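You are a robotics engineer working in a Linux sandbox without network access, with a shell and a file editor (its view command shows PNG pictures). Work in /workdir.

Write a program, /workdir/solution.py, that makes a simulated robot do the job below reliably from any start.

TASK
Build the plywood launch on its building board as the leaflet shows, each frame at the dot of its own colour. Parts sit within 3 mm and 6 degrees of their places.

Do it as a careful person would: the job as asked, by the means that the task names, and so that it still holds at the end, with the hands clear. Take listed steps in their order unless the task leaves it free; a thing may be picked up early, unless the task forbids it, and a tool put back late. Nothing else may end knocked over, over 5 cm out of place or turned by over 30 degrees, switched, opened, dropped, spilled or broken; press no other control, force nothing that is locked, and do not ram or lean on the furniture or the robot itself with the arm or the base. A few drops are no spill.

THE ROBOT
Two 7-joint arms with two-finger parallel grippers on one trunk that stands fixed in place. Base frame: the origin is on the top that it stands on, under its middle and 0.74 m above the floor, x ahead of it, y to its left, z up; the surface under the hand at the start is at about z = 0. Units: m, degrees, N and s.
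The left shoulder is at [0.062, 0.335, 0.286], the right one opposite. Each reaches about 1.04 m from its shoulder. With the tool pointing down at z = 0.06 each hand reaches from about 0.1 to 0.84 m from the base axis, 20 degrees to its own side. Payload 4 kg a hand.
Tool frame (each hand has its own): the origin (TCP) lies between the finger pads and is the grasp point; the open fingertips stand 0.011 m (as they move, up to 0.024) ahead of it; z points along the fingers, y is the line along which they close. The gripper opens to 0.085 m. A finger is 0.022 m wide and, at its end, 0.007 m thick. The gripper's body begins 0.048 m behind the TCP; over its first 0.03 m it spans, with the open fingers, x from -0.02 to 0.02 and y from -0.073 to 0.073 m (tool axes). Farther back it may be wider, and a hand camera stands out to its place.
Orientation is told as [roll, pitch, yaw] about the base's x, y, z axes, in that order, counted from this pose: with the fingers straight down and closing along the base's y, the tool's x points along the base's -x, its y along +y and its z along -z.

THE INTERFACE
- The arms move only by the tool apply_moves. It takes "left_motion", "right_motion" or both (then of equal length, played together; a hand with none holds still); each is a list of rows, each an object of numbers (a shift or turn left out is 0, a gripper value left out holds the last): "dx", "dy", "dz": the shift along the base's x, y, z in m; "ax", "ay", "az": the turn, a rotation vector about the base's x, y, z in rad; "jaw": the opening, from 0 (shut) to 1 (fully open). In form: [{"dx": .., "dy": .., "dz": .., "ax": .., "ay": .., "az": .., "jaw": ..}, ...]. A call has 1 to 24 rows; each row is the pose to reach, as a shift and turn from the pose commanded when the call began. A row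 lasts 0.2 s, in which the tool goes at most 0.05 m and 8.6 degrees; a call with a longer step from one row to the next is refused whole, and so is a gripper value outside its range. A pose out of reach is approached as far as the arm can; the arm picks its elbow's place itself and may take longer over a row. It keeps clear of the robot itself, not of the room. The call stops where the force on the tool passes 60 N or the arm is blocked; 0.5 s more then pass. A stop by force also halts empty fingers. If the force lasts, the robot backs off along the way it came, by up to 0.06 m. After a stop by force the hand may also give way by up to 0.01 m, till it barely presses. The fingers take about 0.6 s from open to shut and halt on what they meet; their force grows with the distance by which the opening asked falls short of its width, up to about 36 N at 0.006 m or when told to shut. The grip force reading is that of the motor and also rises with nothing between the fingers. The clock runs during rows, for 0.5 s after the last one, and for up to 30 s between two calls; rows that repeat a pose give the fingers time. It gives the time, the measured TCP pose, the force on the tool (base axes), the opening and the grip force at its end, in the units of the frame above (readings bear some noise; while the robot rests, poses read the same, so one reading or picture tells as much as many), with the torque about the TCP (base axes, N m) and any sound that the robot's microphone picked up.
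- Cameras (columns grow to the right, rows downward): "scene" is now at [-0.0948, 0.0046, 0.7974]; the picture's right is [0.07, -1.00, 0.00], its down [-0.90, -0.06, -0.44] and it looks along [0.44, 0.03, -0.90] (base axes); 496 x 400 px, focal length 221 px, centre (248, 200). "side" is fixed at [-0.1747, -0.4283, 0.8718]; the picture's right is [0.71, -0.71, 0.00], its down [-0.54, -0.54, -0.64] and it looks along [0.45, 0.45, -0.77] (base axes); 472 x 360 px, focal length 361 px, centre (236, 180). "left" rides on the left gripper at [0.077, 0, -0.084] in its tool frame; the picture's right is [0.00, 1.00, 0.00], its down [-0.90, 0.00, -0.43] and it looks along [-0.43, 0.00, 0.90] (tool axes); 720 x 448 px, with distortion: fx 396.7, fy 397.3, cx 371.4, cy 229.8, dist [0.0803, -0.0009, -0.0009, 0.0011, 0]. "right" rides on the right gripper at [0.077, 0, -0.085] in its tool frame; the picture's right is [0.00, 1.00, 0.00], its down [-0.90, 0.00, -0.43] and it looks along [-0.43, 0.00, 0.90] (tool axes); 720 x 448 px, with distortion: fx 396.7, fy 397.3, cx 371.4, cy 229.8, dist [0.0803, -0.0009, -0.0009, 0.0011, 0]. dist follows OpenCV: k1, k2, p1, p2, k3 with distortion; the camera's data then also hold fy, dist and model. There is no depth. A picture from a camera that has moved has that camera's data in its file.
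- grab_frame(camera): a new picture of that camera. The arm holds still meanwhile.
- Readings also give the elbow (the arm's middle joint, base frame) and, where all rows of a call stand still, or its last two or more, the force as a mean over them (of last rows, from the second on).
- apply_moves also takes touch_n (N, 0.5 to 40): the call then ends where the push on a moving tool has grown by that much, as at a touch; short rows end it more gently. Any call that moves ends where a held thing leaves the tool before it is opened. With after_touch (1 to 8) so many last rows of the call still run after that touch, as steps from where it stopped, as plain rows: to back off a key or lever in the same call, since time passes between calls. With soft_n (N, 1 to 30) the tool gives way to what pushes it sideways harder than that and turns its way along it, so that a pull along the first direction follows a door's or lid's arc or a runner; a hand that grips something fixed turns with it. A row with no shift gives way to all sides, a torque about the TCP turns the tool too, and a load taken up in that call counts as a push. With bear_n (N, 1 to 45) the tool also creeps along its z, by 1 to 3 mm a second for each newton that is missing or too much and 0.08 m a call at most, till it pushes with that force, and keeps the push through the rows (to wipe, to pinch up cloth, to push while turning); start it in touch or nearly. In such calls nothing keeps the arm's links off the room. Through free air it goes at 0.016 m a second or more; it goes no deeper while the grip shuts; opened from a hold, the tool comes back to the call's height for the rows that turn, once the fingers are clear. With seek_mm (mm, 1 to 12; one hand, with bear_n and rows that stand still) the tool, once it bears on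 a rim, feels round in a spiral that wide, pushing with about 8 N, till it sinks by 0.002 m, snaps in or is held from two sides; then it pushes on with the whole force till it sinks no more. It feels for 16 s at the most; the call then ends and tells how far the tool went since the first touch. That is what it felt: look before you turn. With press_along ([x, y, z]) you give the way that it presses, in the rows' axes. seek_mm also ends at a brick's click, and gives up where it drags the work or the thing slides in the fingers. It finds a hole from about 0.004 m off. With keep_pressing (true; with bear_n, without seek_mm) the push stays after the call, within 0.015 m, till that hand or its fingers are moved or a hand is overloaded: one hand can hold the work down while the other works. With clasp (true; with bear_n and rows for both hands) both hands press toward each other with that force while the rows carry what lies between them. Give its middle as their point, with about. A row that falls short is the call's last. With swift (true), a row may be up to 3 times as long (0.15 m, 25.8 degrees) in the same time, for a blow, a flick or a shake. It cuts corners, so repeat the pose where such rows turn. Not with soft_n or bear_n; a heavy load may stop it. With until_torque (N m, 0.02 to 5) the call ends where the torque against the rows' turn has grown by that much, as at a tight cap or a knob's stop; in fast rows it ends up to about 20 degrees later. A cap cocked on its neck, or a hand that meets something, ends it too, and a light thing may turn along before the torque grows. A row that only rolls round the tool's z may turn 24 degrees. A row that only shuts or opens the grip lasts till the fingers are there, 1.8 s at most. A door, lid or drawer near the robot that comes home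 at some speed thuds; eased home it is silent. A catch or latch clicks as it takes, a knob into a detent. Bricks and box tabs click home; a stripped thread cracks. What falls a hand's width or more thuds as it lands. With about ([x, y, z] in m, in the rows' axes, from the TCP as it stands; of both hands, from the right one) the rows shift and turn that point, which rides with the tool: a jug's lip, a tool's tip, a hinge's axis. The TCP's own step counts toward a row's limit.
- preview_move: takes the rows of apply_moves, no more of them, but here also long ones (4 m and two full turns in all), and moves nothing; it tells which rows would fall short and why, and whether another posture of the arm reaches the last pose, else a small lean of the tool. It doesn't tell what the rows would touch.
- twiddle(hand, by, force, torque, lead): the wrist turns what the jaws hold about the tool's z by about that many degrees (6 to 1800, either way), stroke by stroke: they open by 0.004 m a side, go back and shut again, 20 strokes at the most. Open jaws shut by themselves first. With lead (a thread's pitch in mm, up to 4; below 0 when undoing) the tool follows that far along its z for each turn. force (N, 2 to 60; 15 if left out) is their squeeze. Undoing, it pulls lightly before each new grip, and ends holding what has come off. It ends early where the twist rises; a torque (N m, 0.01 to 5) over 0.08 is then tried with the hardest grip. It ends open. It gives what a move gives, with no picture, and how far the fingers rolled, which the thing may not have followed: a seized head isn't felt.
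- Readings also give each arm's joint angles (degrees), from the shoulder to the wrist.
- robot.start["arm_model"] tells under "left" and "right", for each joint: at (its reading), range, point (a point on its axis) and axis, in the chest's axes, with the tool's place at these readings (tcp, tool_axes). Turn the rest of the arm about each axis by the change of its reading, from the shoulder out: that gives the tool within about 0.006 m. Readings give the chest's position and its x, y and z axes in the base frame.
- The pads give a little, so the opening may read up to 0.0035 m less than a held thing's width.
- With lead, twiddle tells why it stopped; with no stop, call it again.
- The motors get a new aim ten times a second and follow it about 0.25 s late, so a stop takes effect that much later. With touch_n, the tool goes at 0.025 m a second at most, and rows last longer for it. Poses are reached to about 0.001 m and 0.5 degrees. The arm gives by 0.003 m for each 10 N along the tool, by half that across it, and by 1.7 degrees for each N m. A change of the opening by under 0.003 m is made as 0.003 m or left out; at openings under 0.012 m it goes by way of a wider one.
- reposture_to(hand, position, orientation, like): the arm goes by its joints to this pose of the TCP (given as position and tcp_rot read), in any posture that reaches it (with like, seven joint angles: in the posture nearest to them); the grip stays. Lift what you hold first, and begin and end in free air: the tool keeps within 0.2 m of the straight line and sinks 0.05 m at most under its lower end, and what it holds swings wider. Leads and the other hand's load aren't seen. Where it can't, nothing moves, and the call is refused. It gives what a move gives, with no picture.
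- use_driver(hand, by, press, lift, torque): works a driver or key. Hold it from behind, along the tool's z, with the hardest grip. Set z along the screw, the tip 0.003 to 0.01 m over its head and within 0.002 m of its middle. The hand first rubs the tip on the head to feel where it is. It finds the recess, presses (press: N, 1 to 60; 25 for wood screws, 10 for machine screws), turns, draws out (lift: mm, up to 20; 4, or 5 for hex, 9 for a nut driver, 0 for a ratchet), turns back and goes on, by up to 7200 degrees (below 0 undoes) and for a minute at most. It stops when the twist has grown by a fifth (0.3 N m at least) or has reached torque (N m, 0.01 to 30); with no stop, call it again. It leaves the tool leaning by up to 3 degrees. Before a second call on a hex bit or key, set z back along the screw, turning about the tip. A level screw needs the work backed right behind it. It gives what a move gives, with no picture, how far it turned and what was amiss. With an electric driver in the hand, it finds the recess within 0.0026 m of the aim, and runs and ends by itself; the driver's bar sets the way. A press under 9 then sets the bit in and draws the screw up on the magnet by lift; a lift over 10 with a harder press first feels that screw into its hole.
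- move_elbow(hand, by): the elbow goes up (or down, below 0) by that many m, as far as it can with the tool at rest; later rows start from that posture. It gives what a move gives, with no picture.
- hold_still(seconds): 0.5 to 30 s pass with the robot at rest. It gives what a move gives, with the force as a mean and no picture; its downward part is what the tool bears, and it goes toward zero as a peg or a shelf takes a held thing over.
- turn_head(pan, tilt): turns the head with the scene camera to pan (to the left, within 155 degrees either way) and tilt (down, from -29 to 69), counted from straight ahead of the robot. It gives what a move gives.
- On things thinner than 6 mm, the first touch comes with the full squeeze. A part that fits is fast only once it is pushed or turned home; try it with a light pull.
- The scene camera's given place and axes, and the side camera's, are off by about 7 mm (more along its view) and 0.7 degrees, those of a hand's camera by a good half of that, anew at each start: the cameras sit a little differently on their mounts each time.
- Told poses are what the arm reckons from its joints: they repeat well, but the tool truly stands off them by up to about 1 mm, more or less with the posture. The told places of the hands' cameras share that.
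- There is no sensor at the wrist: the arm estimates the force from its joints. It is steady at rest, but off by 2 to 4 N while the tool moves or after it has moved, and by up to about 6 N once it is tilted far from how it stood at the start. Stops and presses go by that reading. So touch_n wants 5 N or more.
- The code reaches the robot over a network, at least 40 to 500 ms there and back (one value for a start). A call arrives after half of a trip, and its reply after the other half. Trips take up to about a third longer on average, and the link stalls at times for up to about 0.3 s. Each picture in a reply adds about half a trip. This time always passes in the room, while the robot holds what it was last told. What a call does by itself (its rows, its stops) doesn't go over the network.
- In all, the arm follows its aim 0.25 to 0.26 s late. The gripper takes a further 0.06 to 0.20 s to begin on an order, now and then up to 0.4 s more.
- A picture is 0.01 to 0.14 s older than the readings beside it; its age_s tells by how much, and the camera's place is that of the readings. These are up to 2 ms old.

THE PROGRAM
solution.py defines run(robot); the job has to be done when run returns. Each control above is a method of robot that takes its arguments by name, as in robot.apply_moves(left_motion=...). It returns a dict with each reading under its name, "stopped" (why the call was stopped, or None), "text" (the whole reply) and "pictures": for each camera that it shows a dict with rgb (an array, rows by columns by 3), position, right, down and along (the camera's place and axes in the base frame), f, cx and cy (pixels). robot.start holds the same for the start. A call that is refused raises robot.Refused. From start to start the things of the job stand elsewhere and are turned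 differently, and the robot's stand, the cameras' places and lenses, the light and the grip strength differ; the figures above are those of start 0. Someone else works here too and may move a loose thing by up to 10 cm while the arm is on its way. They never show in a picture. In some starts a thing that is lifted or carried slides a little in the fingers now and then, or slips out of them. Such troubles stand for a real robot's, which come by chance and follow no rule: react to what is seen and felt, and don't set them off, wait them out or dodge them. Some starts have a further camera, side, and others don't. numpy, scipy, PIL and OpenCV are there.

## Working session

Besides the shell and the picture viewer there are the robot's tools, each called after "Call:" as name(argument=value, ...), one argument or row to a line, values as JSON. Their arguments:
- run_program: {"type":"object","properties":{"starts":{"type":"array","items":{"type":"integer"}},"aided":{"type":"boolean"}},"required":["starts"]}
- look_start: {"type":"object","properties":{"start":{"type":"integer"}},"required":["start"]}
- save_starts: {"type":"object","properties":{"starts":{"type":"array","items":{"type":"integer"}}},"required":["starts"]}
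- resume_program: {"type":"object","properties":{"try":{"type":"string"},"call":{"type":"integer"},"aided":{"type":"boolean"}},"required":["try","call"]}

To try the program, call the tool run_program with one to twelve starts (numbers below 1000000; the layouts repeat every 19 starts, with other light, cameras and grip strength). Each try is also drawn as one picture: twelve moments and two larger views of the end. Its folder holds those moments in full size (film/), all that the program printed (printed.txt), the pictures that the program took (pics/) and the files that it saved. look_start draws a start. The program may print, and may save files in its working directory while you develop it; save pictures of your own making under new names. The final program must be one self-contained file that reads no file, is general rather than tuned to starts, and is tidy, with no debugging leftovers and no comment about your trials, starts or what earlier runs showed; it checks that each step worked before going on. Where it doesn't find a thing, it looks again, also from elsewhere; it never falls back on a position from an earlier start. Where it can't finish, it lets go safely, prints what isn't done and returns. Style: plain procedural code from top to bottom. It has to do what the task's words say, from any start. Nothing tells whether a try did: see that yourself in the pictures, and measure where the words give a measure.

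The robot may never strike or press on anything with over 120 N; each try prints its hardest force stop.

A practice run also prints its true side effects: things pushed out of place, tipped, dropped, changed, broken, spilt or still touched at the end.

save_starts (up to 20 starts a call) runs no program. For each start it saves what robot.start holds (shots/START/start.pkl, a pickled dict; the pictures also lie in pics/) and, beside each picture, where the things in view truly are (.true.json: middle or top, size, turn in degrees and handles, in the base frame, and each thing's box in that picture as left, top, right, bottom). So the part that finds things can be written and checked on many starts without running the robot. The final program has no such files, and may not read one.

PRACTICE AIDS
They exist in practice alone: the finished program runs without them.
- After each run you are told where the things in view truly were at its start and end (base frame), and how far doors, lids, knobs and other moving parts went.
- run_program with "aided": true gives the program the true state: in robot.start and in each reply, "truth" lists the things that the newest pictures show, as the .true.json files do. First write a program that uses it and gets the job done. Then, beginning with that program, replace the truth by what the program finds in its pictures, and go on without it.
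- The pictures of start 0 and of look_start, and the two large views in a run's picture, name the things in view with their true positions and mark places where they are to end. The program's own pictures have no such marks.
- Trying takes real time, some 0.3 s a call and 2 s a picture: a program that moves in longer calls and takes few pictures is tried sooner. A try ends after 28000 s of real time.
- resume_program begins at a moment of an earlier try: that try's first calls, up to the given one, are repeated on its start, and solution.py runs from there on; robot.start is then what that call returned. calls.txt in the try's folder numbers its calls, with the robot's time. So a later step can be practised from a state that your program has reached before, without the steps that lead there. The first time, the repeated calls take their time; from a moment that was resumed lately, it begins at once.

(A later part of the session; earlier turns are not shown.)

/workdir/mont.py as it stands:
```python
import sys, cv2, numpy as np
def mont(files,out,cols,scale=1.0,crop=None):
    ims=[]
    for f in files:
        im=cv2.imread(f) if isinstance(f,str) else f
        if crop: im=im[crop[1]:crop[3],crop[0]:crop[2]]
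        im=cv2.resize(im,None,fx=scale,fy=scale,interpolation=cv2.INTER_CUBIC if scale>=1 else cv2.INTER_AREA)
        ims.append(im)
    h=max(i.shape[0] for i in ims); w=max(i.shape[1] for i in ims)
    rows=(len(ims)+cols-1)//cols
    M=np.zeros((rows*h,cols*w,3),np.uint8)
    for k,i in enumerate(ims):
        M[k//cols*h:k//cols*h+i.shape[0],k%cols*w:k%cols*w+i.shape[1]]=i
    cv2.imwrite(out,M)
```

View /workdir/view/a.png

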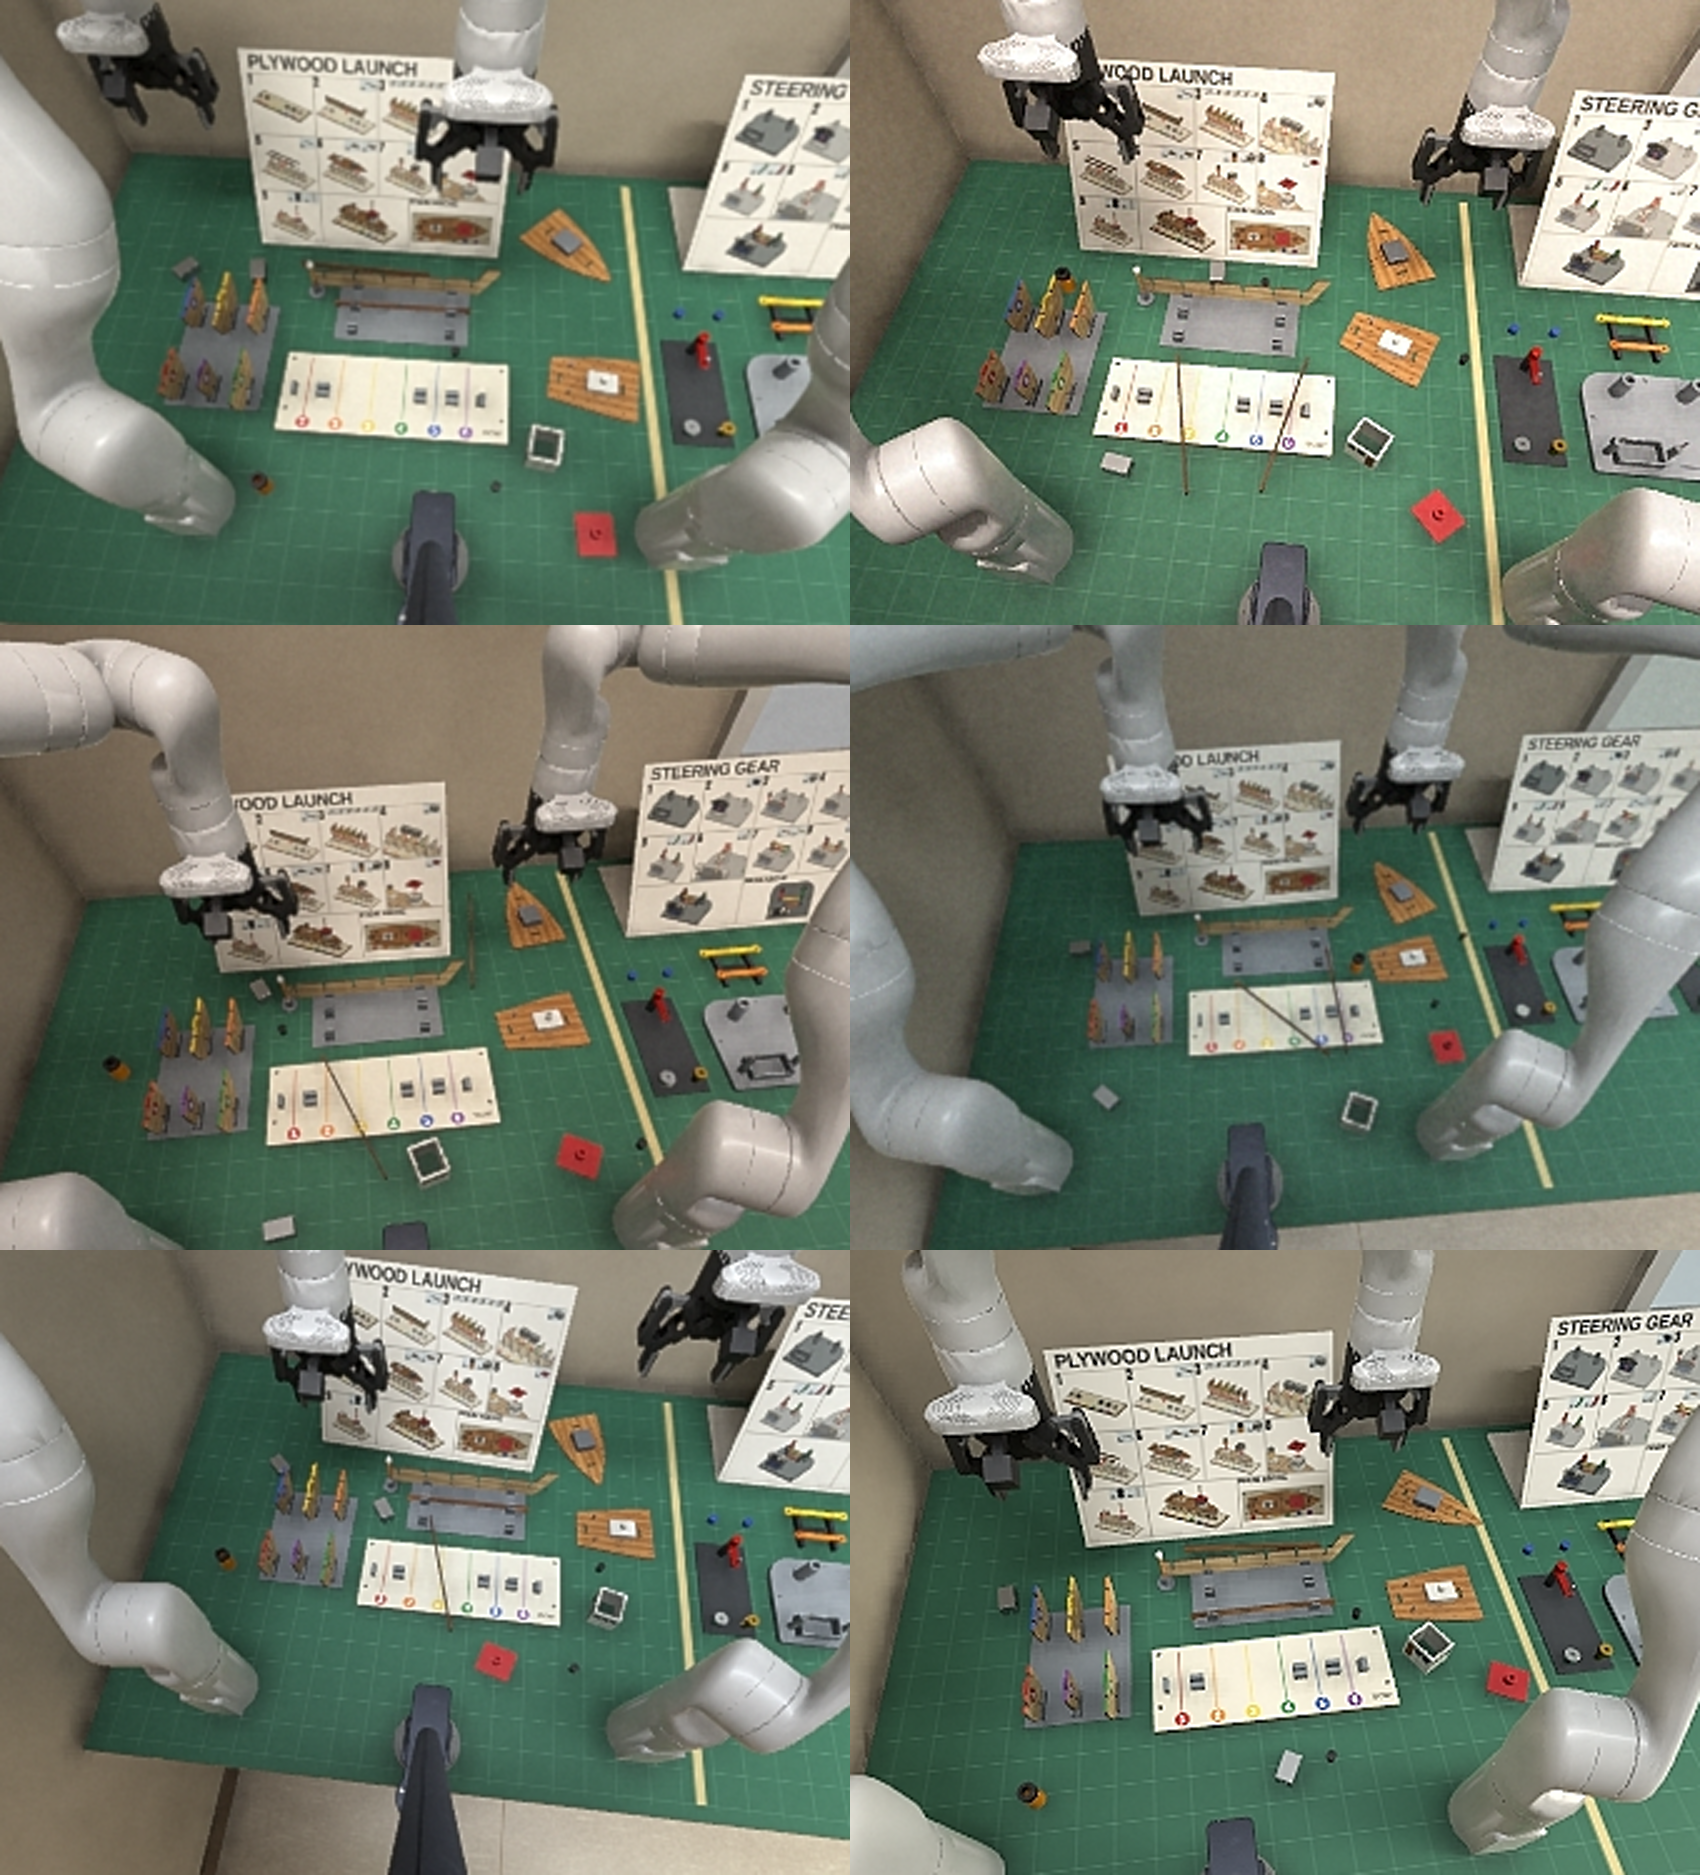

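View /workdir/view/b.png

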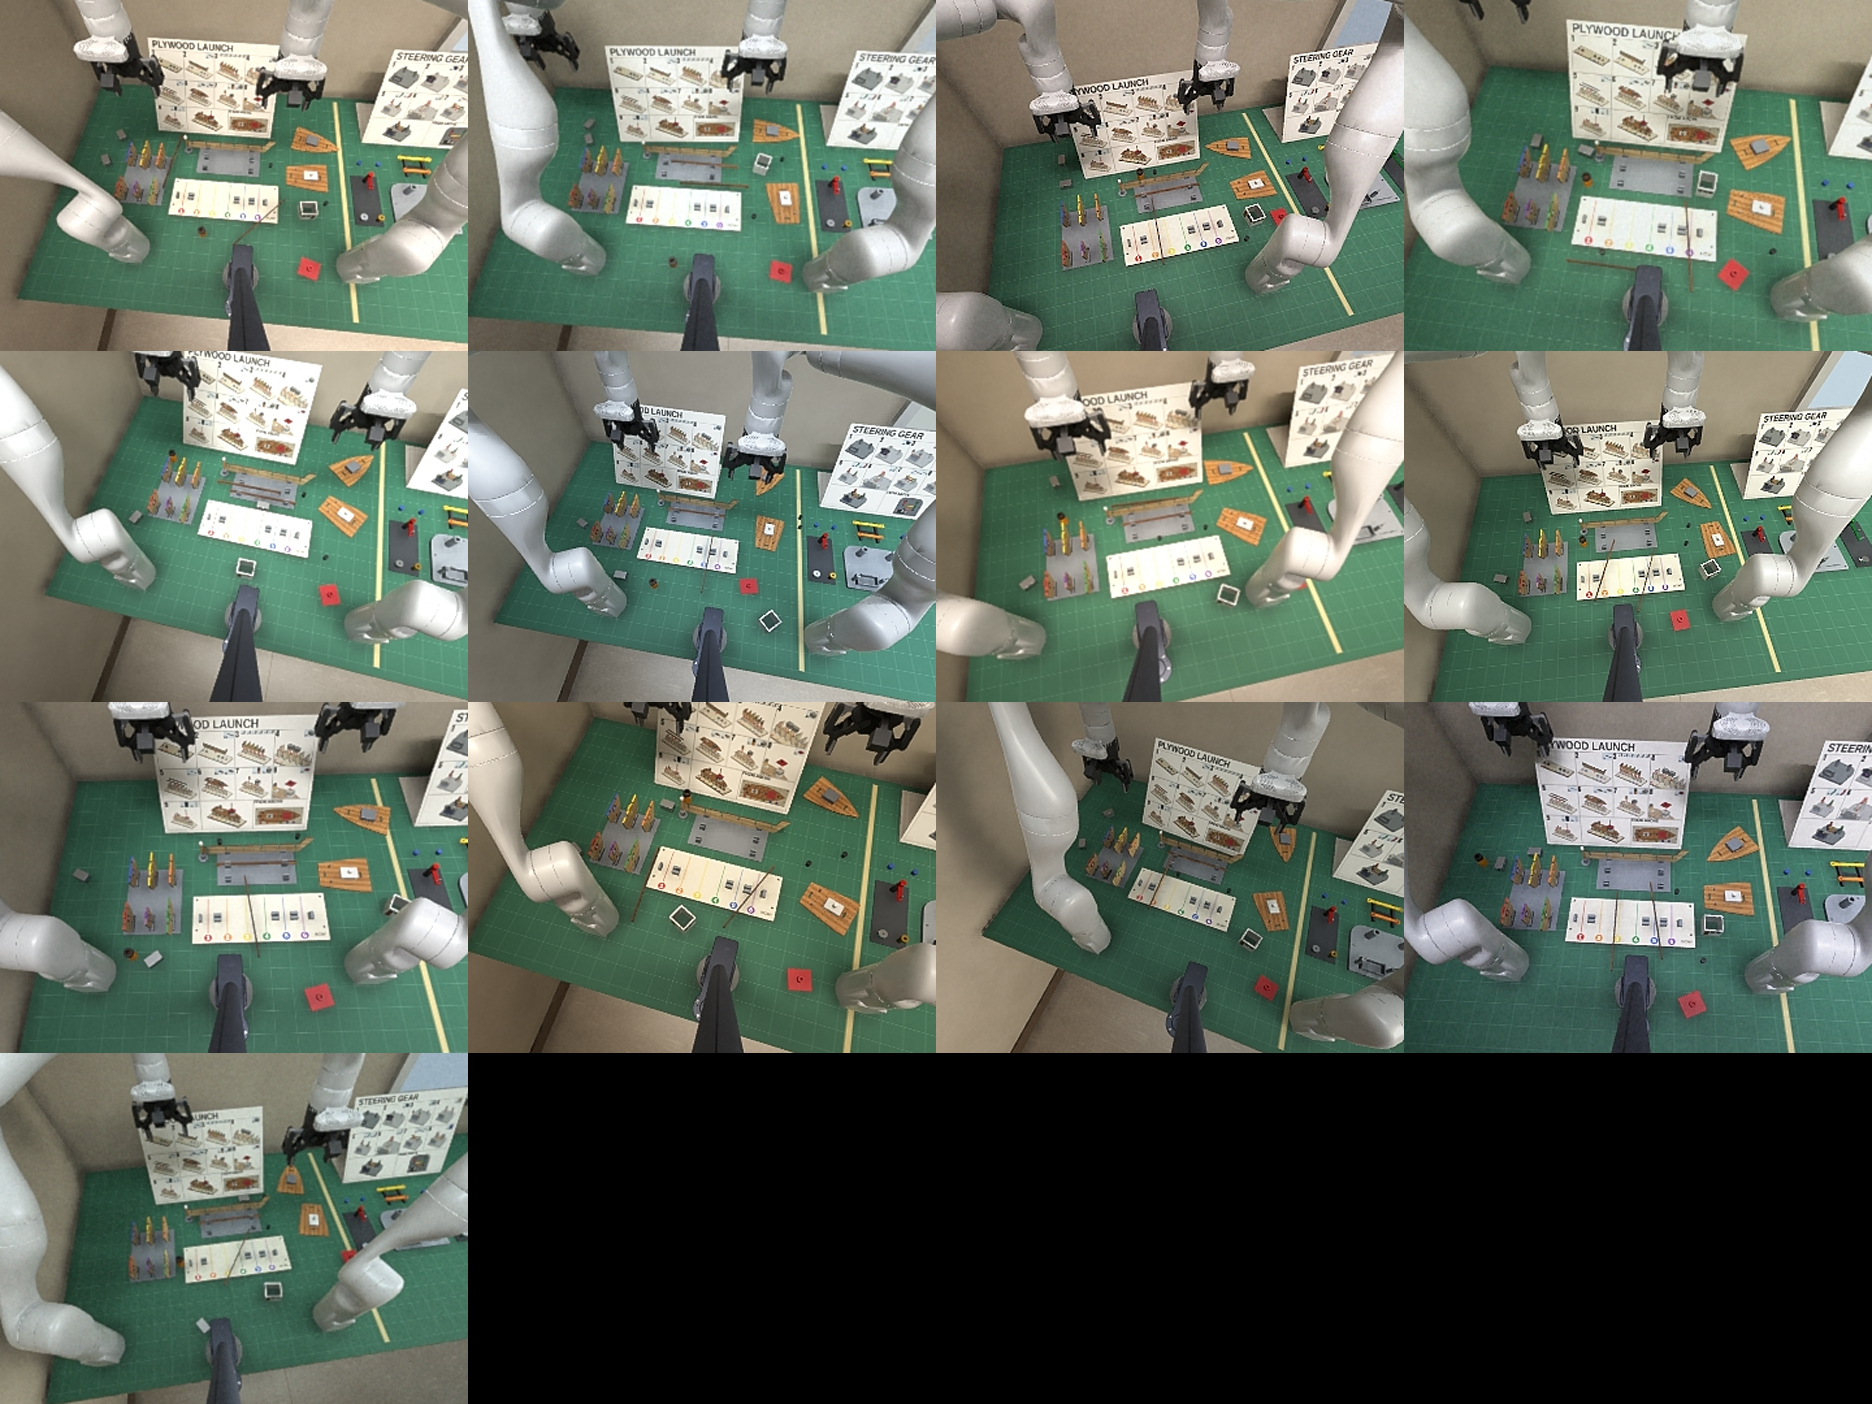

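```bash
cd /workdir; python3 -c "
import json,glob,pickle,os
names=set()
for s in range(19):
    T={}
    for f in glob.glob(f'shots/{s}/pics/*.true.json'):
        for t in json.load(open(f))['things']:
            T[(t['name'],tuple(t['centre']))]=t; names.add(t['name'])
    k=[t for t in T.values() if t['name']=='plywood keel'][0]
    d=pickle.load(open(f'shots/{s}/start.pkl','rb'))
    print(s,'keel',k['centre'],k['yaw'],'L',d['left_position'],'R',d['right_position'],d['head pan, tilt'],list(d['pictures']), [round(d['pictures'][c]['f']) for c in d['pictures']], d['pictures']['scene']['position'])
    for t in T.values():
        if 'frame' in t['name'] or 'keel' in t['name']: continue
        print('      ',t['name'],[round(t['centre'][0]-k['centre'][0],3),round(t['centre'][1]-k['centre'][1],3),t['centre'][2]],t['yaw'],t['tilt'] or '')
print(names)
"
```

```text
0 keel [0.445, 0.067, 0.035] -90.0 L [0.5216, 0.3858, 0.2691] R [0.3749, -0.0289, 0.3278] [4.1, 64.1] ['scene', 'right', 'left', 'side'] [221, 397, 397, 361] [-0.0948  0.0046  0.7974]
       ballast saddle [0.013, 0.259, 0.011] 12.0 
       ballast saddle [0.009, 0.383, 0.011] 139.0 
       deck stringer [0.032, 0.075, 0.008] -93.0 
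       deck stringer [-0.045, 0.003, 0.015] -90.0 
       aft deck [-0.159, -0.308, 0.016] -97.0 
       fore deck [0.101, -0.289, 0.009] -135.0 
       wheelhouse [-0.278, -0.222, 0.022] -9.0 
       wheelhouse roof [-0.392, -0.293, 0.012] -177.0 
       ship funnel [-0.356, 0.179, 0.021] 64.0 
1 keel [0.495, 0.117, 0.035] -90.0 L [0.4686, 0.2761, 0.3175] R [0.5084, -0.1916, 0.2461] [6.1, 61.0] ['scene', 'right', 'left', 'side'] [232, 397, 397, 392] [-0.091   0.0074  0.8011]
       ballast saddle [-0.313, 0.131, 0.011] 81.0 
       ballast saddle [0.042, 0.038, 0.011] 6.0 
       deck stringer [-0.223, -0.102, 0.015] 167.0 
       deck stringer [-0.237, 0.051, 0.015] -167.0 
       aft deck [-0.067, -0.254, 0.016] -112.0 
       fore deck [0.138, -0.257, 0.009] 22.0 
       wheelhouse [-0.25, -0.224, 0.022] 59.0 
       wheelhouse roof [-0.341, -0.322, 0.012] -140.0 
       ship funnel [-0.003, 0.289, 0.021] 90.0 
2 keel [0.495, 0.017, 0.035] -90.0 L [0.4264, 0.1729, 0.257] R [0.4894, -0.2362, 0.2538] [-5.7, 55.9] ['scene', 'right', 'left', 'side'] [225, 397, 397, 494] [-0.0846 -0.0075  0.8076]
       ballast saddle [-0.391, 0.153, 0.011] 98.0 
       ballast saddle [0.012, 0.201, 0.011] -151.0 
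       deck stringer [-0.234, 0.05, 0.015] 23.0 
       deck stringer [0.099, -0.184, 0.008] -7.0 
       aft deck [-0.1, -0.273, 0.016] -85.0 
       fore deck [0.158, -0.301, 0.009] 7.0 
       wheelhouse [-0.325, -0.057, 0.022] -164.0 
       wheelhouse roof [-0.332, -0.278, 0.012] 62.0 
       ship funnel [-0.121, 0.421, 0.021] -44.0 
3 keel [0.495, -0.083, 0.035] -90.0 L [0.4495, 0.094, 0.2874] R [0.4813, -0.253, 0.2774] [-4.3, 61.6] ['scene', 'right', 'left', 'side'] [192, 397, 397, 494] [-0.0906 -0.0053  0.7985]
       ballast saddle [-0.338, 0.317, 0.011] 47.0 
       ballast saddle [-0.027, 0.393, 0.011] 95.0 
       deck stringer [-0.173, -0.1, 0.015] 2.0 
       deck stringer [-0.207, 0.009, 0.015] -135.0 
       aft deck [-0.096, -0.255, 0.016] -84.0 
       fore deck [0.094, -0.273, 0.009] 21.0 
       wheelhouse [-0.398, -0.103, 0.022] -25.0 
       wheelhouse roof [-0.286, -0.288, 0.012] 3.0 
       ship funnel [-0.103, -0.151, 0.021] -94.0 
4 keel [0.495, -0.033, 0.035] -90.0 L [0.4245, 0.1769, 0.263] R [0.47, -0.2731, 0.3256] [5.7, 68.8] ['scene', 'right', 'left', 'side'] [198, 397, 397, 431] [-0.1014  0.0058  0.7924]
       ballast saddle [-0.003, 0.368, 0.011] 43.0 
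       ballast saddle [-0.077, 0.158, 0.011] 32.0 
       deck stringer [-0.192, 0.041, 0.015] -165.0 
       deck stringer [-0.045, 0.003, 0.015] -90.0 
       aft deck [-0.065, -0.274, 0.016] -88.0 
       fore deck [0.117, -0.22, 0.009] -161.0 
       wheelhouse [-0.234, -0.249, 0.022] 165.0 
       wheelhouse roof [-0.345, -0.068, 0.012] 72.0 
       ship funnel [-0.216, 0.42, 0.021] 112.0 
5 keel [0.495, -0.083, 0.035] -90.0 L [0.4259, 0.1737, 0.2935] R [0.4971, -0.2201, 0.2514] [-6.7, 59.5] ['scene', 'right', 'left', 'side'] [236, 397, 397, 494] [-0.0892 -0.0083  0.8028]
       ballast saddle [-0.344, 0.0, 0.011] -27.0 
       ballast saddle [-0.025, 0.399, 0.011] 9.0 
       deck stringer [-0.09, 0.003, 0.015] -90.0 
       deck stringer [0.038, 0.006, 0.008] 86.0 
       aft deck [-0.09, -0.271, 0.016] -90.0 
       fore deck [0.097, -0.33, 0.009] -126.0 
       wheelhouse [-0.191, -0.231, 0.022] -149.0 
       wheelhouse roof [-0.254, -0.34, 0.012] 63.0 
       ship funnel [-0.341, 0.336, 0.021] 47.0 
6 keel [0.445, 0.067, 0.035] -90.0 L [0.3628, 0.2836, 0.3379] R [0.3691, -0.0711, 0.3195] [5.5, 65.8] ['scene', 'right', 'left', 'side'] [201, 397, 397, 341] [-0.0973  0.006   0.7955]
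       ballast saddle [0.02, 0.408, 0.011] -143.0 
       ballast saddle [-0.091, 0.434, 0.011] -148.0 
       deck stringer [-0.067, 0.2, 0.01] -7.0 1
       deck stringer [-0.271, -0.115, 0.014] 136.0 5
       aft deck [-0.09, -0.271, 0.016] -90.0 
       fore deck [0.054, -0.311, 0.009] -104.0 
       wheelhouse [-0.222, -0.265, 0.022] 94.0 
       wheelhouse roof [-0.402, -0.268, 0.012] 73.0 
       ship funnel [-0.322, 0.061, 0.021] 180.0 
7 keel [0.445, 0.067, 0.035] -90.0 L [0.523, 0.4365, 0.2779] R [0.4518, -0.0848, 0.305] [4.0, 64.0] ['scene', 'right', 'left', 'side'] [212, 397, 397, 480] [-0.0946  0.0046  0.7976]
       ballast saddle [0.097, 0.38, 0.011] -22.0 
       ballast saddle [0.028, 0.365, 0.011] -154.0 
       deck stringer [-0.116, -0.085, 0.008] -89.0 
       deck stringer [-0.043, -0.048, 0.014] 87.0 1
       aft deck [-0.162, -0.315, 0.016] 5.0 
       fore deck [0.117, -0.303, 0.009] -94.0 
       wheelhouse [-0.035, -0.241, 0.022] -19.0 
       wheelhouse roof [-0.382, -0.288, 0.012] -100.0 
       ship funnel [-0.381, 0.02, 0.021] 163.0 
8 keel [0.445, -0.133, 0.035] -90.0 L [0.4497, 0.1001, 0.2807] R [0.4819, -0.2514, 0.2752] [-12.6, 59.5] ['scene', 'right', 'left', 'side'] [209, 397, 397, 423] [-0.0903 -0.0156  0.8029]
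       ballast saddle [0.058, 0.337, 0.011] 90.0 
       ballast saddle [0.166, 0.347, 0.011] 180.0 
       deck stringer [-0.177, 0.065, 0.015] 178.0 
       deck stringer [-0.045, 0.003, 0.015] -90.0 
       aft deck [-0.087, -0.289, 0.016] -87.0 
       fore deck [0.101, -0.265, 0.009] 75.0 
       wheelhouse [-0.203, -0.243, 0.022] -173.0 
       wheelhouse roof [-0.224, -0.331, 0.012] -176.0 
       ship funnel [0.037, 0.081, 0.021] -145.0 
9 keel [0.395, 0.017, 0.035] -90.0 L [0.4853, 0.3555, 0.3444] R [0.3736, -0.0452, 0.3092] [7.0, 64.9] ['scene', 'right', 'left', 'side'] [255, 397, 397, 413] [-0.0962  0.0078  0.7965]
       ballast saddle [-0.005, 0.192, 0.011] -106.0 
       ballast saddle [0.009, 0.335, 0.011] -1.0 
       deck stringer [-0.312, 0.069, 0.008] 89.0 
       deck stringer [-0.236, -0.105, 0.015] 7.0 
       aft deck [-0.116, -0.273, 0.016] -99.0 
       fore deck [0.08, -0.302, 0.009] -63.0 
       wheelhouse [-0.073, -0.14, 0.022] 174.0 
       wheelhouse roof [-0.294, -0.215, 0.012] -35.0 
       ship funnel [-0.096, 0.171, 0.021] -139.0 
10 keel [0.495, 0.017, 0.035] -90.0 L [0.4593, 0.2905, 0.314] R [0.4267, -0.1716, 0.2929] [12.8, 67.7] ['scene', 'right', 'left', 'side'] [210, 397, 397, 459] [-0.1011  0.0134  0.7935]
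       ballast saddle [-0.122, -0.005, 0.011] 88.0 
       ballast saddle [-0.26, 0.389, 0.011] -19.0 
       deck stringer [-0.09, 0.003, 0.015] -90.0 
       deck stringer [-0.057, 0.057, 0.01] -90.0 1
       aft deck [-0.087, -0.266, 0.016] -118.0 
       fore deck [0.123, -0.301, 0.009] -43.0 
       wheelhouse [-0.353, 0.005, 0.022] -89.0 
       wheelhouse roof [-0.369, -0.25, 0.012] 19.0 
       ship funnel [0.001, 0.347, 0.021] 164.0 
11 keel [0.495, 0.117, 0.035] -90.0 L [0.4557, 0.2967, 0.2948] R [0.3742, -0.0391, 0.3158] [10.4, 62.4] ['scene', 'right', 'left', 'side'] [190, 397, 397, 441] [-0.0935  0.0121  0.7994]
       ballast saddle [-0.343, 0.212, 0.011] -90.0 
       ballast saddle [-0.167, 0.42, 0.011] 61.0 
       deck stringer [-0.244, -0.072, 0.015] -1.0 
       deck stringer [-0.045, 0.003, 0.015] -90.0 
       aft deck [-0.085, -0.278, 0.016] -6.0 
       fore deck [0.166, -0.257, 0.009] 158.0 
       wheelhouse [-0.416, -0.289, 0.022] -46.0 
       wheelhouse roof [-0.307, -0.221, 0.012] 102.0 
       ship funnel [-0.355, 0.092, 0.021] -89.0 
12 keel [0.395, -0.083, 0.035] -90.0 L [0.3689, 0.0737, 0.3234] R [0.5097, -0.2773, 0.2499] [-11.8, 65.7] ['scene', 'right', 'left', 'side'] [213, 397, 397, 494] [-0.0981 -0.0129  0.7956]
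       ballast saddle [0.167, 0.32, 0.011] -163.0 
       ballast saddle [-0.179, 0.408, 0.011] -58.0 
       deck stringer [0.028, 0.03, 0.008] -94.0 
       deck stringer [-0.045, 0.003, 0.015] -90.0 
       aft deck [-0.113, -0.256, 0.016] -126.0 
       fore deck [0.103, -0.284, 0.009] -94.0 
       wheelhouse [-0.333, -0.141, 0.022] -123.0 
       wheelhouse roof [-0.323, -0.35, 0.012] 4.0 
       ship funnel [0.013, 0.299, 0.021] 172.0 
13 keel [0.395, -0.033, 0.035] -90.0 L [0.4371, 0.1407, 0.281] R [0.4285, -0.1663, 0.2986] [-6.1, 63.4] ['scene', 'right', 'left', 'side'] [192, 397, 397, 494] [-0.0941 -0.007   0.7982]
       ballast saddle [0.06, 0.359, 0.011] 16.0 
       ballast saddle [-0.175, 0.423, 0.011] 74.0 
       deck stringer [-0.221, -0.052, 0.015] 159.0 
       deck stringer [-0.173, 0.082, 0.015] 161.0 
       aft deck [-0.092, -0.322, 0.016] -173.0 
       fore deck [0.107, -0.285, 0.009] -139.0 
       wheelhouse [-0.215, -0.263, 0.022] -72.0 
       wheelhouse roof [-0.363, -0.138, 0.012] -175.0 
       ship funnel [-0.065, 0.154, 0.021] 96.0 
14 keel [0.395, -0.083, 0.035] -90.0 L [0.4417, 0.1284, 0.3127] R [0.4767, -0.2612, 0.2927] [-2.2, 67.0] ['scene', 'right', 'left', 'side'] [244, 397, 397, 494] [-0.0986 -0.0024  0.7943]
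       ballast saddle [-0.308, 0.273, 0.011] 128.0 
       ballast saddle [-0.068, 0.49, 0.011] 62.0 
       deck stringer [-0.197, 0.024, 0.015] 7.0 
       deck stringer [-0.045, 0.003, 0.015] -90.0 
       aft deck [-0.082, -0.241, 0.016] -92.0 
       fore deck [0.12, -0.327, 0.009] 73.0 
       wheelhouse [-0.194, -0.356, 0.022] -121.0 
       wheelhouse roof [-0.408, -0.126, 0.012] -76.0 
       ship funnel [-0.295, 0.33, 0.021] 101.0 
15 keel [0.445, 0.067, 0.035] -90.0 L [0.4694, 0.275, 0.2685] R [0.4381, -0.139, 0.3294] [16.0, 68.8] ['scene', 'right', 'left', 'side'] [242, 397, 397, 442] [-0.1035  0.0162  0.7924]
       ballast saddle [-0.22, 0.406, 0.011] 57.0 
       ballast saddle [-0.003, 0.204, 0.011] 84.0 
       deck stringer [-0.219, -0.097, 0.015] -23.0 
       deck stringer [-0.259, 0.183, 0.008] -179.0 
       aft deck [-0.184, -0.306, 0.016] -109.0 
       fore deck [0.163, -0.279, 0.009] -116.0 
       wheelhouse [-0.335, 0.053, 0.022] -117.0 
       wheelhouse roof [-0.397, -0.262, 0.012] 103.0 
       ship funnel [0.038, 0.156, 0.021] -180.0 
16 keel [0.495, 0.117, 0.035] -90.0 L [0.464, 0.4217, 0.2498] R [0.3754, -0.0221, 0.3393] [20.6, 62.9] ['scene', 'right', 'left', 'side'] [198, 397, 397, 397] [-0.0973  0.0236  0.7988]
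       ballast saddle [-0.123, 0.435, 0.011] -154.0 
       ballast saddle [0.054, 0.413, 0.011] -39.0 
       deck stringer [-0.172, 0.093, 0.015] 0.0 
       deck stringer [-0.045, 0.003, 0.015] -90.0 
       aft deck [-0.139, -0.299, 0.016] 26.0 
       fore deck [0.159, -0.291, 0.009] -166.0 
       wheelhouse [-0.276, -0.247, 0.022] -107.0 
       wheelhouse roof [-0.395, -0.325, 0.012] -105.0 
       ship funnel [-0.311, 0.457, 0.021] -136.0 
17 keel [0.395, 0.017, 0.035] -90.0 L [0.5177, 0.2905, 0.2816] R [0.4335, -0.1543, 0.3144] [3.1, 65.0] ['scene', 'right', 'left', 'side'] [232, 397, 397, 494] [-0.0959  0.0035  0.7964]
       ballast saddle [-0.041, 0.406, 0.011] -4.0 
       ballast saddle [0.006, 0.311, 0.011] 90.0 
       deck stringer [-0.195, -0.065, 0.015] 9.0 
       deck stringer [-0.23, 0.047, 0.015] 0.0 
       aft deck [-0.114, -0.275, 0.016] -90.0 
       fore deck [0.056, -0.29, 0.009] 125.0 
       wheelhouse [-0.209, -0.218, 0.022] -92.0 
       wheelhouse roof [-0.414, -0.16, 0.012] -66.0 
       ship funnel [-0.035, 0.465, 0.021] 81.0 
18 keel [0.495, -0.083, 0.035] -90.0 L [0.538, 0.0782, 0.3279] R [0.3722, -0.2707, 0.3405] [-8.0, 61.4] ['scene', 'right', 'left', 'side'] [200, 397, 397, 434] [-0.0918 -0.0096  0.8005]
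       ballast saddle [-0.415, 0.135, 0.011] -147.0 
       ballast saddle [0.044, -0.064, 0.011] -89.0 
       deck stringer [-0.197, -0.003, 0.015] 150.0 
       deck stringer [-0.045, 0.003, 0.015] -90.0 
       aft deck [-0.082, -0.304, 0.016] 167.0 
       fore deck [0.135, -0.276, 0.009] -16.0 
       wheelhouse [-0.343, -0.09, 0.022] -98.0 
       wheelhouse roof [-0.259, -0.383, 0.012] 2.0 
       ship funnel [-0.194, 0.193, 0.021] -37.0 
{'orange dot frame', 'wheelhouse', 'aft deck', 'red dot frame', 'green dot frame', 'fore deck', 'deck stringer', 'ballast saddle', 'ship funnel', 'plywood keel', 'blue dot frame', 'yellow dot frame', 'purple dot frame', 'wheelhouse roof'}
```

Call:
look_start(
  start=1,
)

```text
t: 0.0
left_position: [0.4686, 0.2761, 0.3175]
left_tcp_rot: [0.0, -0.1, 0.1]
left_wrist_force: [0.0, 0.0, 0.0]
left_torque: [0.0, 0.0, 0.0]
left_opening: 0.0851
left_gripper_force: 0.0
left_joint angles: [-35.9, 27.4, -67.5, 86.4, 25.4, 83.0, 147.7]
left_elbow: [0.207, 0.448, 0.662]
right_position: [0.5084, -0.1916, 0.2461]
right_tcp_rot: [0.0, 0.0, 0.0]
right_wrist_force: [0.0, 0.0, 0.0]
right_torque: [0.0, 0.0, 0.0]
right_opening: 0.0851
right_gripper_force: 0.1
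right_joint angles: [-12.4, 32.7, -48.5, 85.1, 25.0, 73.4, 141.3]
right_elbow: [0.276, -0.385, 0.6419]
chest position: [0.0001, 0.0001, 0.2855]
chest axes: [[1.0, 0.0, 0.0], [0.0, 1.0, 0.0], [0.0, 0.0, 1.0]]
head pan, tilt: [6.1, 61.0]
pictures: runs/002_start1/pics/000_scene.png, runs/002_start1/pics/000_right.png, runs/002_start1/pics/000_left.png, runs/002_start1/pics/000_side.png
```

```bash
cd /workdir; cat > lib0.py <<'E'
import numpy as np, time, pickle
from scipy.spatial.transform import Rotation as Rot
R0=np.diag([-1.,1.,-1.])
S={}
def rot_of(rpy): return Rot.from_euler('xyz',rpy,degrees=True).as_matrix()@R0
def init(robot):
    S['robot']=robot; S['r']=robot.start
    for h in ('left','right'):
        S[h]=[np.array(robot.start[h+'_position']),rot_of(robot.start[h+'_tcp_rot'])]
def go(h,p,R=None,jaw=None,step=0.045,**kw):
    p0,Ra=S[h]; p=np.array(p,float)
    if R is None: R=Ra
    rv=Rot.from_matrix(R@Ra.T).as_rotvec()
    n=int(max(1,np.ceil(np.linalg.norm(p-p0)/step),np.ceil(np.degrees(np.linalg.norm(rv))/8)))
    k=0
    while k<n:
        m=min(24,n-k); rows=[]
        for i in range(1,m+1):
            d=(p-p0)*i/n; a=rv*i/n
            row=dict(dx=d[0],dy=d[1],dz=d[2],ax=a[0],ay=a[1],az=a[2])
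            if jaw is not None: row['jaw']=jaw
            rows.append({a:float(b) for a,b in row.items()})
        r=S['robot'].apply_moves(**{h+'_motion':rows},**kw); k+=m
        S['r']=r
        if r['stopped']: break
    S[h]=[p,R]
    err=np.linalg.norm(np.array(r[h+'_position'])-p)
    if r['stopped'] or err>0.003:
        print('!!',h,p,r['stopped'],r[h+'_position'],r[h+'_tcp_rot'],r['text'][-300:])
        S[h]=[np.array(r[h+'_position']),rot_of(r[h+'_tcp_rot'])]
    return r
CAMP=np.array([0.077,0,-0.0845])
def look(h,target,dist,yaw,down):
    """camera at dist from target, looking along heading yaw, depression 'down' (deg)"""
    R=rot_of([0,-(64.4-down),yaw])
    al=R@np.array([-0.432,0,0.902])
    p=np.array(target)-dist*al-R@CAMP
    go(h,p,R)
    return S['robot'].grab_frame(camera=h)
E
cat > ex.py <<'E'
def run(robot):
    init(robot)
    t=time.time()
    r=go('right',[0.35,-0.05,0.3]); print(r['text'], list(r.get('pictures',{})), time.time()-t)
    r=go('left',[0.35,0.45,0.3])
    r=look('right',[0.6,0.06,0.14],0.35,0,20); print(r['text'], time.time()-t)
    for z,x in ((0.22,0.64),(0.13,0.605),(0.05,0.57)):
        for y in (0.16,0.0):
            look('right',[x,y,z],0.2,0,25 if z>0.1 else 40)
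E
cat lib0.py ex.py > solution.py
python3 - <<'E'
import json,numpy as np
c=json.load(open('/workdir/shots/0/pics/000_right.json'))
def ray(u,v):
    return np.array(c['right'])*(u-c['cx'])/c['f']+np.array(c['down'])*(v-c['cy'])/c['f']+np.array(c['along'])
d=ray(324,257);p=np.array(c['position']);print(p-d*p[2]/d[2])
d=ray(712,262);print(p-d*p[2]/d[2])
c=json.load(open('/workdir/shots/0/pics/000_scene.json'));p=np.array(c['position'])
d=ray(80+265/2.5,50+243/2.5);a=p-d*p[2]/d[2];print(a)
d=ray(80+238/2.5,50+48/2.5);b=p+d*(a[1]-p[1])/d[1];print(b)
E
```

```text
[ 5.31121971e-01 -8.46697862e-02 -5.55111512e-17]
[0.5375413  0.37996589 0.        ]
[0.53746718 0.33195098 0.        ]
[0.68201609 0.33195098 0.27009878]
```

```bash
cd /workdir; cat > ex.py <<'E'
def run(robot):
    init(robot)
    t=time.time()
    r=go('right',[0.35,-0.05,0.3]); print(r['text'], list(r.get('pictures',{})), time.time()-t)
    r=go('left',[0.35,0.55,0.3])
    r=look('right',[0.6,0.12,0.14],0.36,0,25); print(r['text'], time.time()-t)
    for z,x,ys in ((0.22,0.64,(0.22,0.02)),(0.135,0.6,(0.02,0.22)),(0.05,0.56,(0.22,0.02))):
        for y in ys:
            look('right',[x,y,z],0.17,0,25 if z>0.1 else 35)
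E
cat lib0.py ex.py > solution.py
```

```text
(no output)
```

Call:
run_program(
  starts=[0],
  aided=true,
)

```text
start 0: the program ran to its end; ended at 17 s after 16 calls; force stops 0; side effects: none; picture: runs/003_start0/film.png
truly, at the start (base frame, m): plywood keel middle [0.445, 0.067, 0.035], turned -90.0 degrees; red dot frame middle [0.235, 0.405, 0.039], turned -90.0 degrees; orange dot frame middle [0.365, 0.3, 0.035], turned -90.0 degrees; yellow dot frame middle [0.365, 0.353, 0.039], turned -90.0 degrees; green dot frame middle [0.235, 0.3, 0.039], turned -90.0 degrees; blue dot frame middle [0.365, 0.405, 0.035], turned -90.0 degrees; purple dot frame middle [0.235, 0.353, 0.039], turned -90.0 degrees; ballast saddle middle [0.458, 0.326, 0.011], turned 12.0 degrees; ballast saddle middle [0.454, 0.45, 0.011], turned 139.0 degrees; deck stringer middle [0.477, 0.142, 0.008], turned -93.0 degrees; deck stringer middle [0.4, 0.07, 0.015], turned -90.0 degrees; aft deck middle [0.286, -0.241, 0.016], turned -97.0 degrees; fore deck middle [0.546, -0.222, 0.009], turned -135.0 degrees; wheelhouse middle [0.167, -0.155, 0.022], turned -9.0 degrees; wheelhouse roof middle [0.053, -0.226, 0.012], turned -177.0 degrees; ship funnel middle [0.089, 0.246, 0.021], turned 64.0 degrees
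truly, at the end (base frame, m): plywood keel middle [0.445, 0.067, 0.035], turned -90.0 degrees; red dot frame middle [0.235, 0.405, 0.039], turned -90.0 degrees; orange dot frame middle [0.365, 0.3, 0.035], turned -90.0 degrees; yellow dot frame middle [0.365, 0.353, 0.039], turned -90.0 degrees; green dot frame middle [0.235, 0.3, 0.039], turned -90.0 degrees; blue dot frame middle [0.365, 0.405, 0.035], turned -90.0 degrees; purple dot frame middle [0.235, 0.353, 0.039], turned -90.0 degrees; ballast saddle middle [0.458, 0.326, 0.011], turned 12.0 degrees; ballast saddle middle [0.454, 0.45, 0.011], turned 139.0 degrees; deck stringer middle [0.477, 0.142, 0.008], turned -93.0 degrees; deck stringer middle [0.4, 0.07, 0.015], turned -90.0 degrees; aft deck middle [0.286, -0.241, 0.016], turned -97.0 degrees; fore deck middle [0.546, -0.222, 0.009], turned -135.0 degrees; wheelhouse middle [0.167, -0.155, 0.022], turned -9.0 degrees; wheelhouse roof middle [0.053, -0.226, 0.012], turned -177.0 degrees; ship funnel middle [0.089, 0.246, 0.021], turned 64.0 degrees
t: 0.8
left_position: [0.5216, 0.3859, 0.269]
left_tcp_rot: [0.0, 0.0, 0.1]
left_wrist_force: [-0.1, -0.1, 0.2]
left_torque: [0.06, 0.04, 0.01]
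left_opening: 0.0853
left_gripper_force: 0.0
left_joint angles: [23.9, 27.8, 48.7, 85.6, -21.2, 76.2, -153.5]
left_elbow: [0.2461, 0.2558, 0.656]
right_position: [0.3499, -0.0504, 0.3003]
right_tcp_rot: [0.1, -0.1, 0.1]
right_wrist_force: [0.7, -0.6, -1.7]
right_torque: [-0.03, 0.13, 0.14]
right_opening: 0.0853
right_gripper_force: 0.1
right_joint angles: [40.7, 13.8, -4.0, 91.9, 1.0, 74.2, 135.2]
right_elbow: [0.1392, -0.2691, 0.695]
right joints allow a turn about the tool's z of: [360.0, -40.0]
chest position: [-0.0, -0.0001, 0.2856]
chest axes: [[1.0, 0.0, 0.0], [0.0, 1.0, 0.0], [0.0, 0.0, 1.0]]
head pan, tilt: [4.1, 64.1] [] 0.28050947189331055
taken 2.1902384757995605
```

```bash
cd /workdir; ls -R runs/003_start0; cat runs/003_start0/calls.txt | cut -c1-200; python3 -c "
from mont import *
import glob
f=sorted(glob.glob('runs/003_start0/pics/*right.png'))
print(f)
ims=[cv2.rotate(cv2.imread(x),cv2.ROTATE_180) for x in f]
mont(ims[-7:-6],'view/a.png',1,2.4)
mont(ims[-6:-4],'view/b.png',1,2.2)
mont(ims[-4:-2],'view/c.png',1,2.2)
mont(ims[-2:],'view/d.png',1,2.2)
"
```

```text
runs/003_start0:
calls.txt
film
film.png
pics
printed.txt
solution.py

runs/003_start0/film:
00_0s.png
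01_0s.png
02_7s.png
03_7s.png
04_7s.png
05_7s.png
06_14s.png
07_14s.png
08_14s.png
09_14s.png
10_17s.png
11_17s.png

runs/003_start0/pics:
000_left.json
000_left.png
000_right.json
000_right.png
000_scene.json
000_scene.png
000_side.json
000_side.png
004_right.json
004_right.png
007_right.json
007_right.png
009_right.json
009_right.png
011_right.json
011_right.png
014_right.json
014_right.png
016_right.json
016_right.png
018_right.json
018_right.png
1 0.8 s apply_moves
2 3.3 s apply_moves
3 4.8 s apply_moves
4 4.9 s grab_frame
5 7.5 s apply_moves
6 7.5 s grab_frame
7 9.9 s apply_moves
8 9.9 s grab_frame
9 11.9 s apply_moves
10 11.9 s grab_frame
11 13.5 s apply_moves
12 13.6 s grab_frame
13 14.7 s apply_moves
14 14.8 s grab_frame
15 17.1 s apply_moves
16 17.2 s grab_frame
['runs/003_start0/pics/000_right.png', 'runs/003_start0/pics/004_right.png', 'runs/003_start0/pics/007_right.png', 'runs/003_start0/pics/009_right.png', 'runs/003_start0/pics/011_right.png', 'runs/003_start0/pics/014_right.png', 'runs/003_start0/pics/016_right.png', 'runs/003_start0/pics/018_right.png']
```

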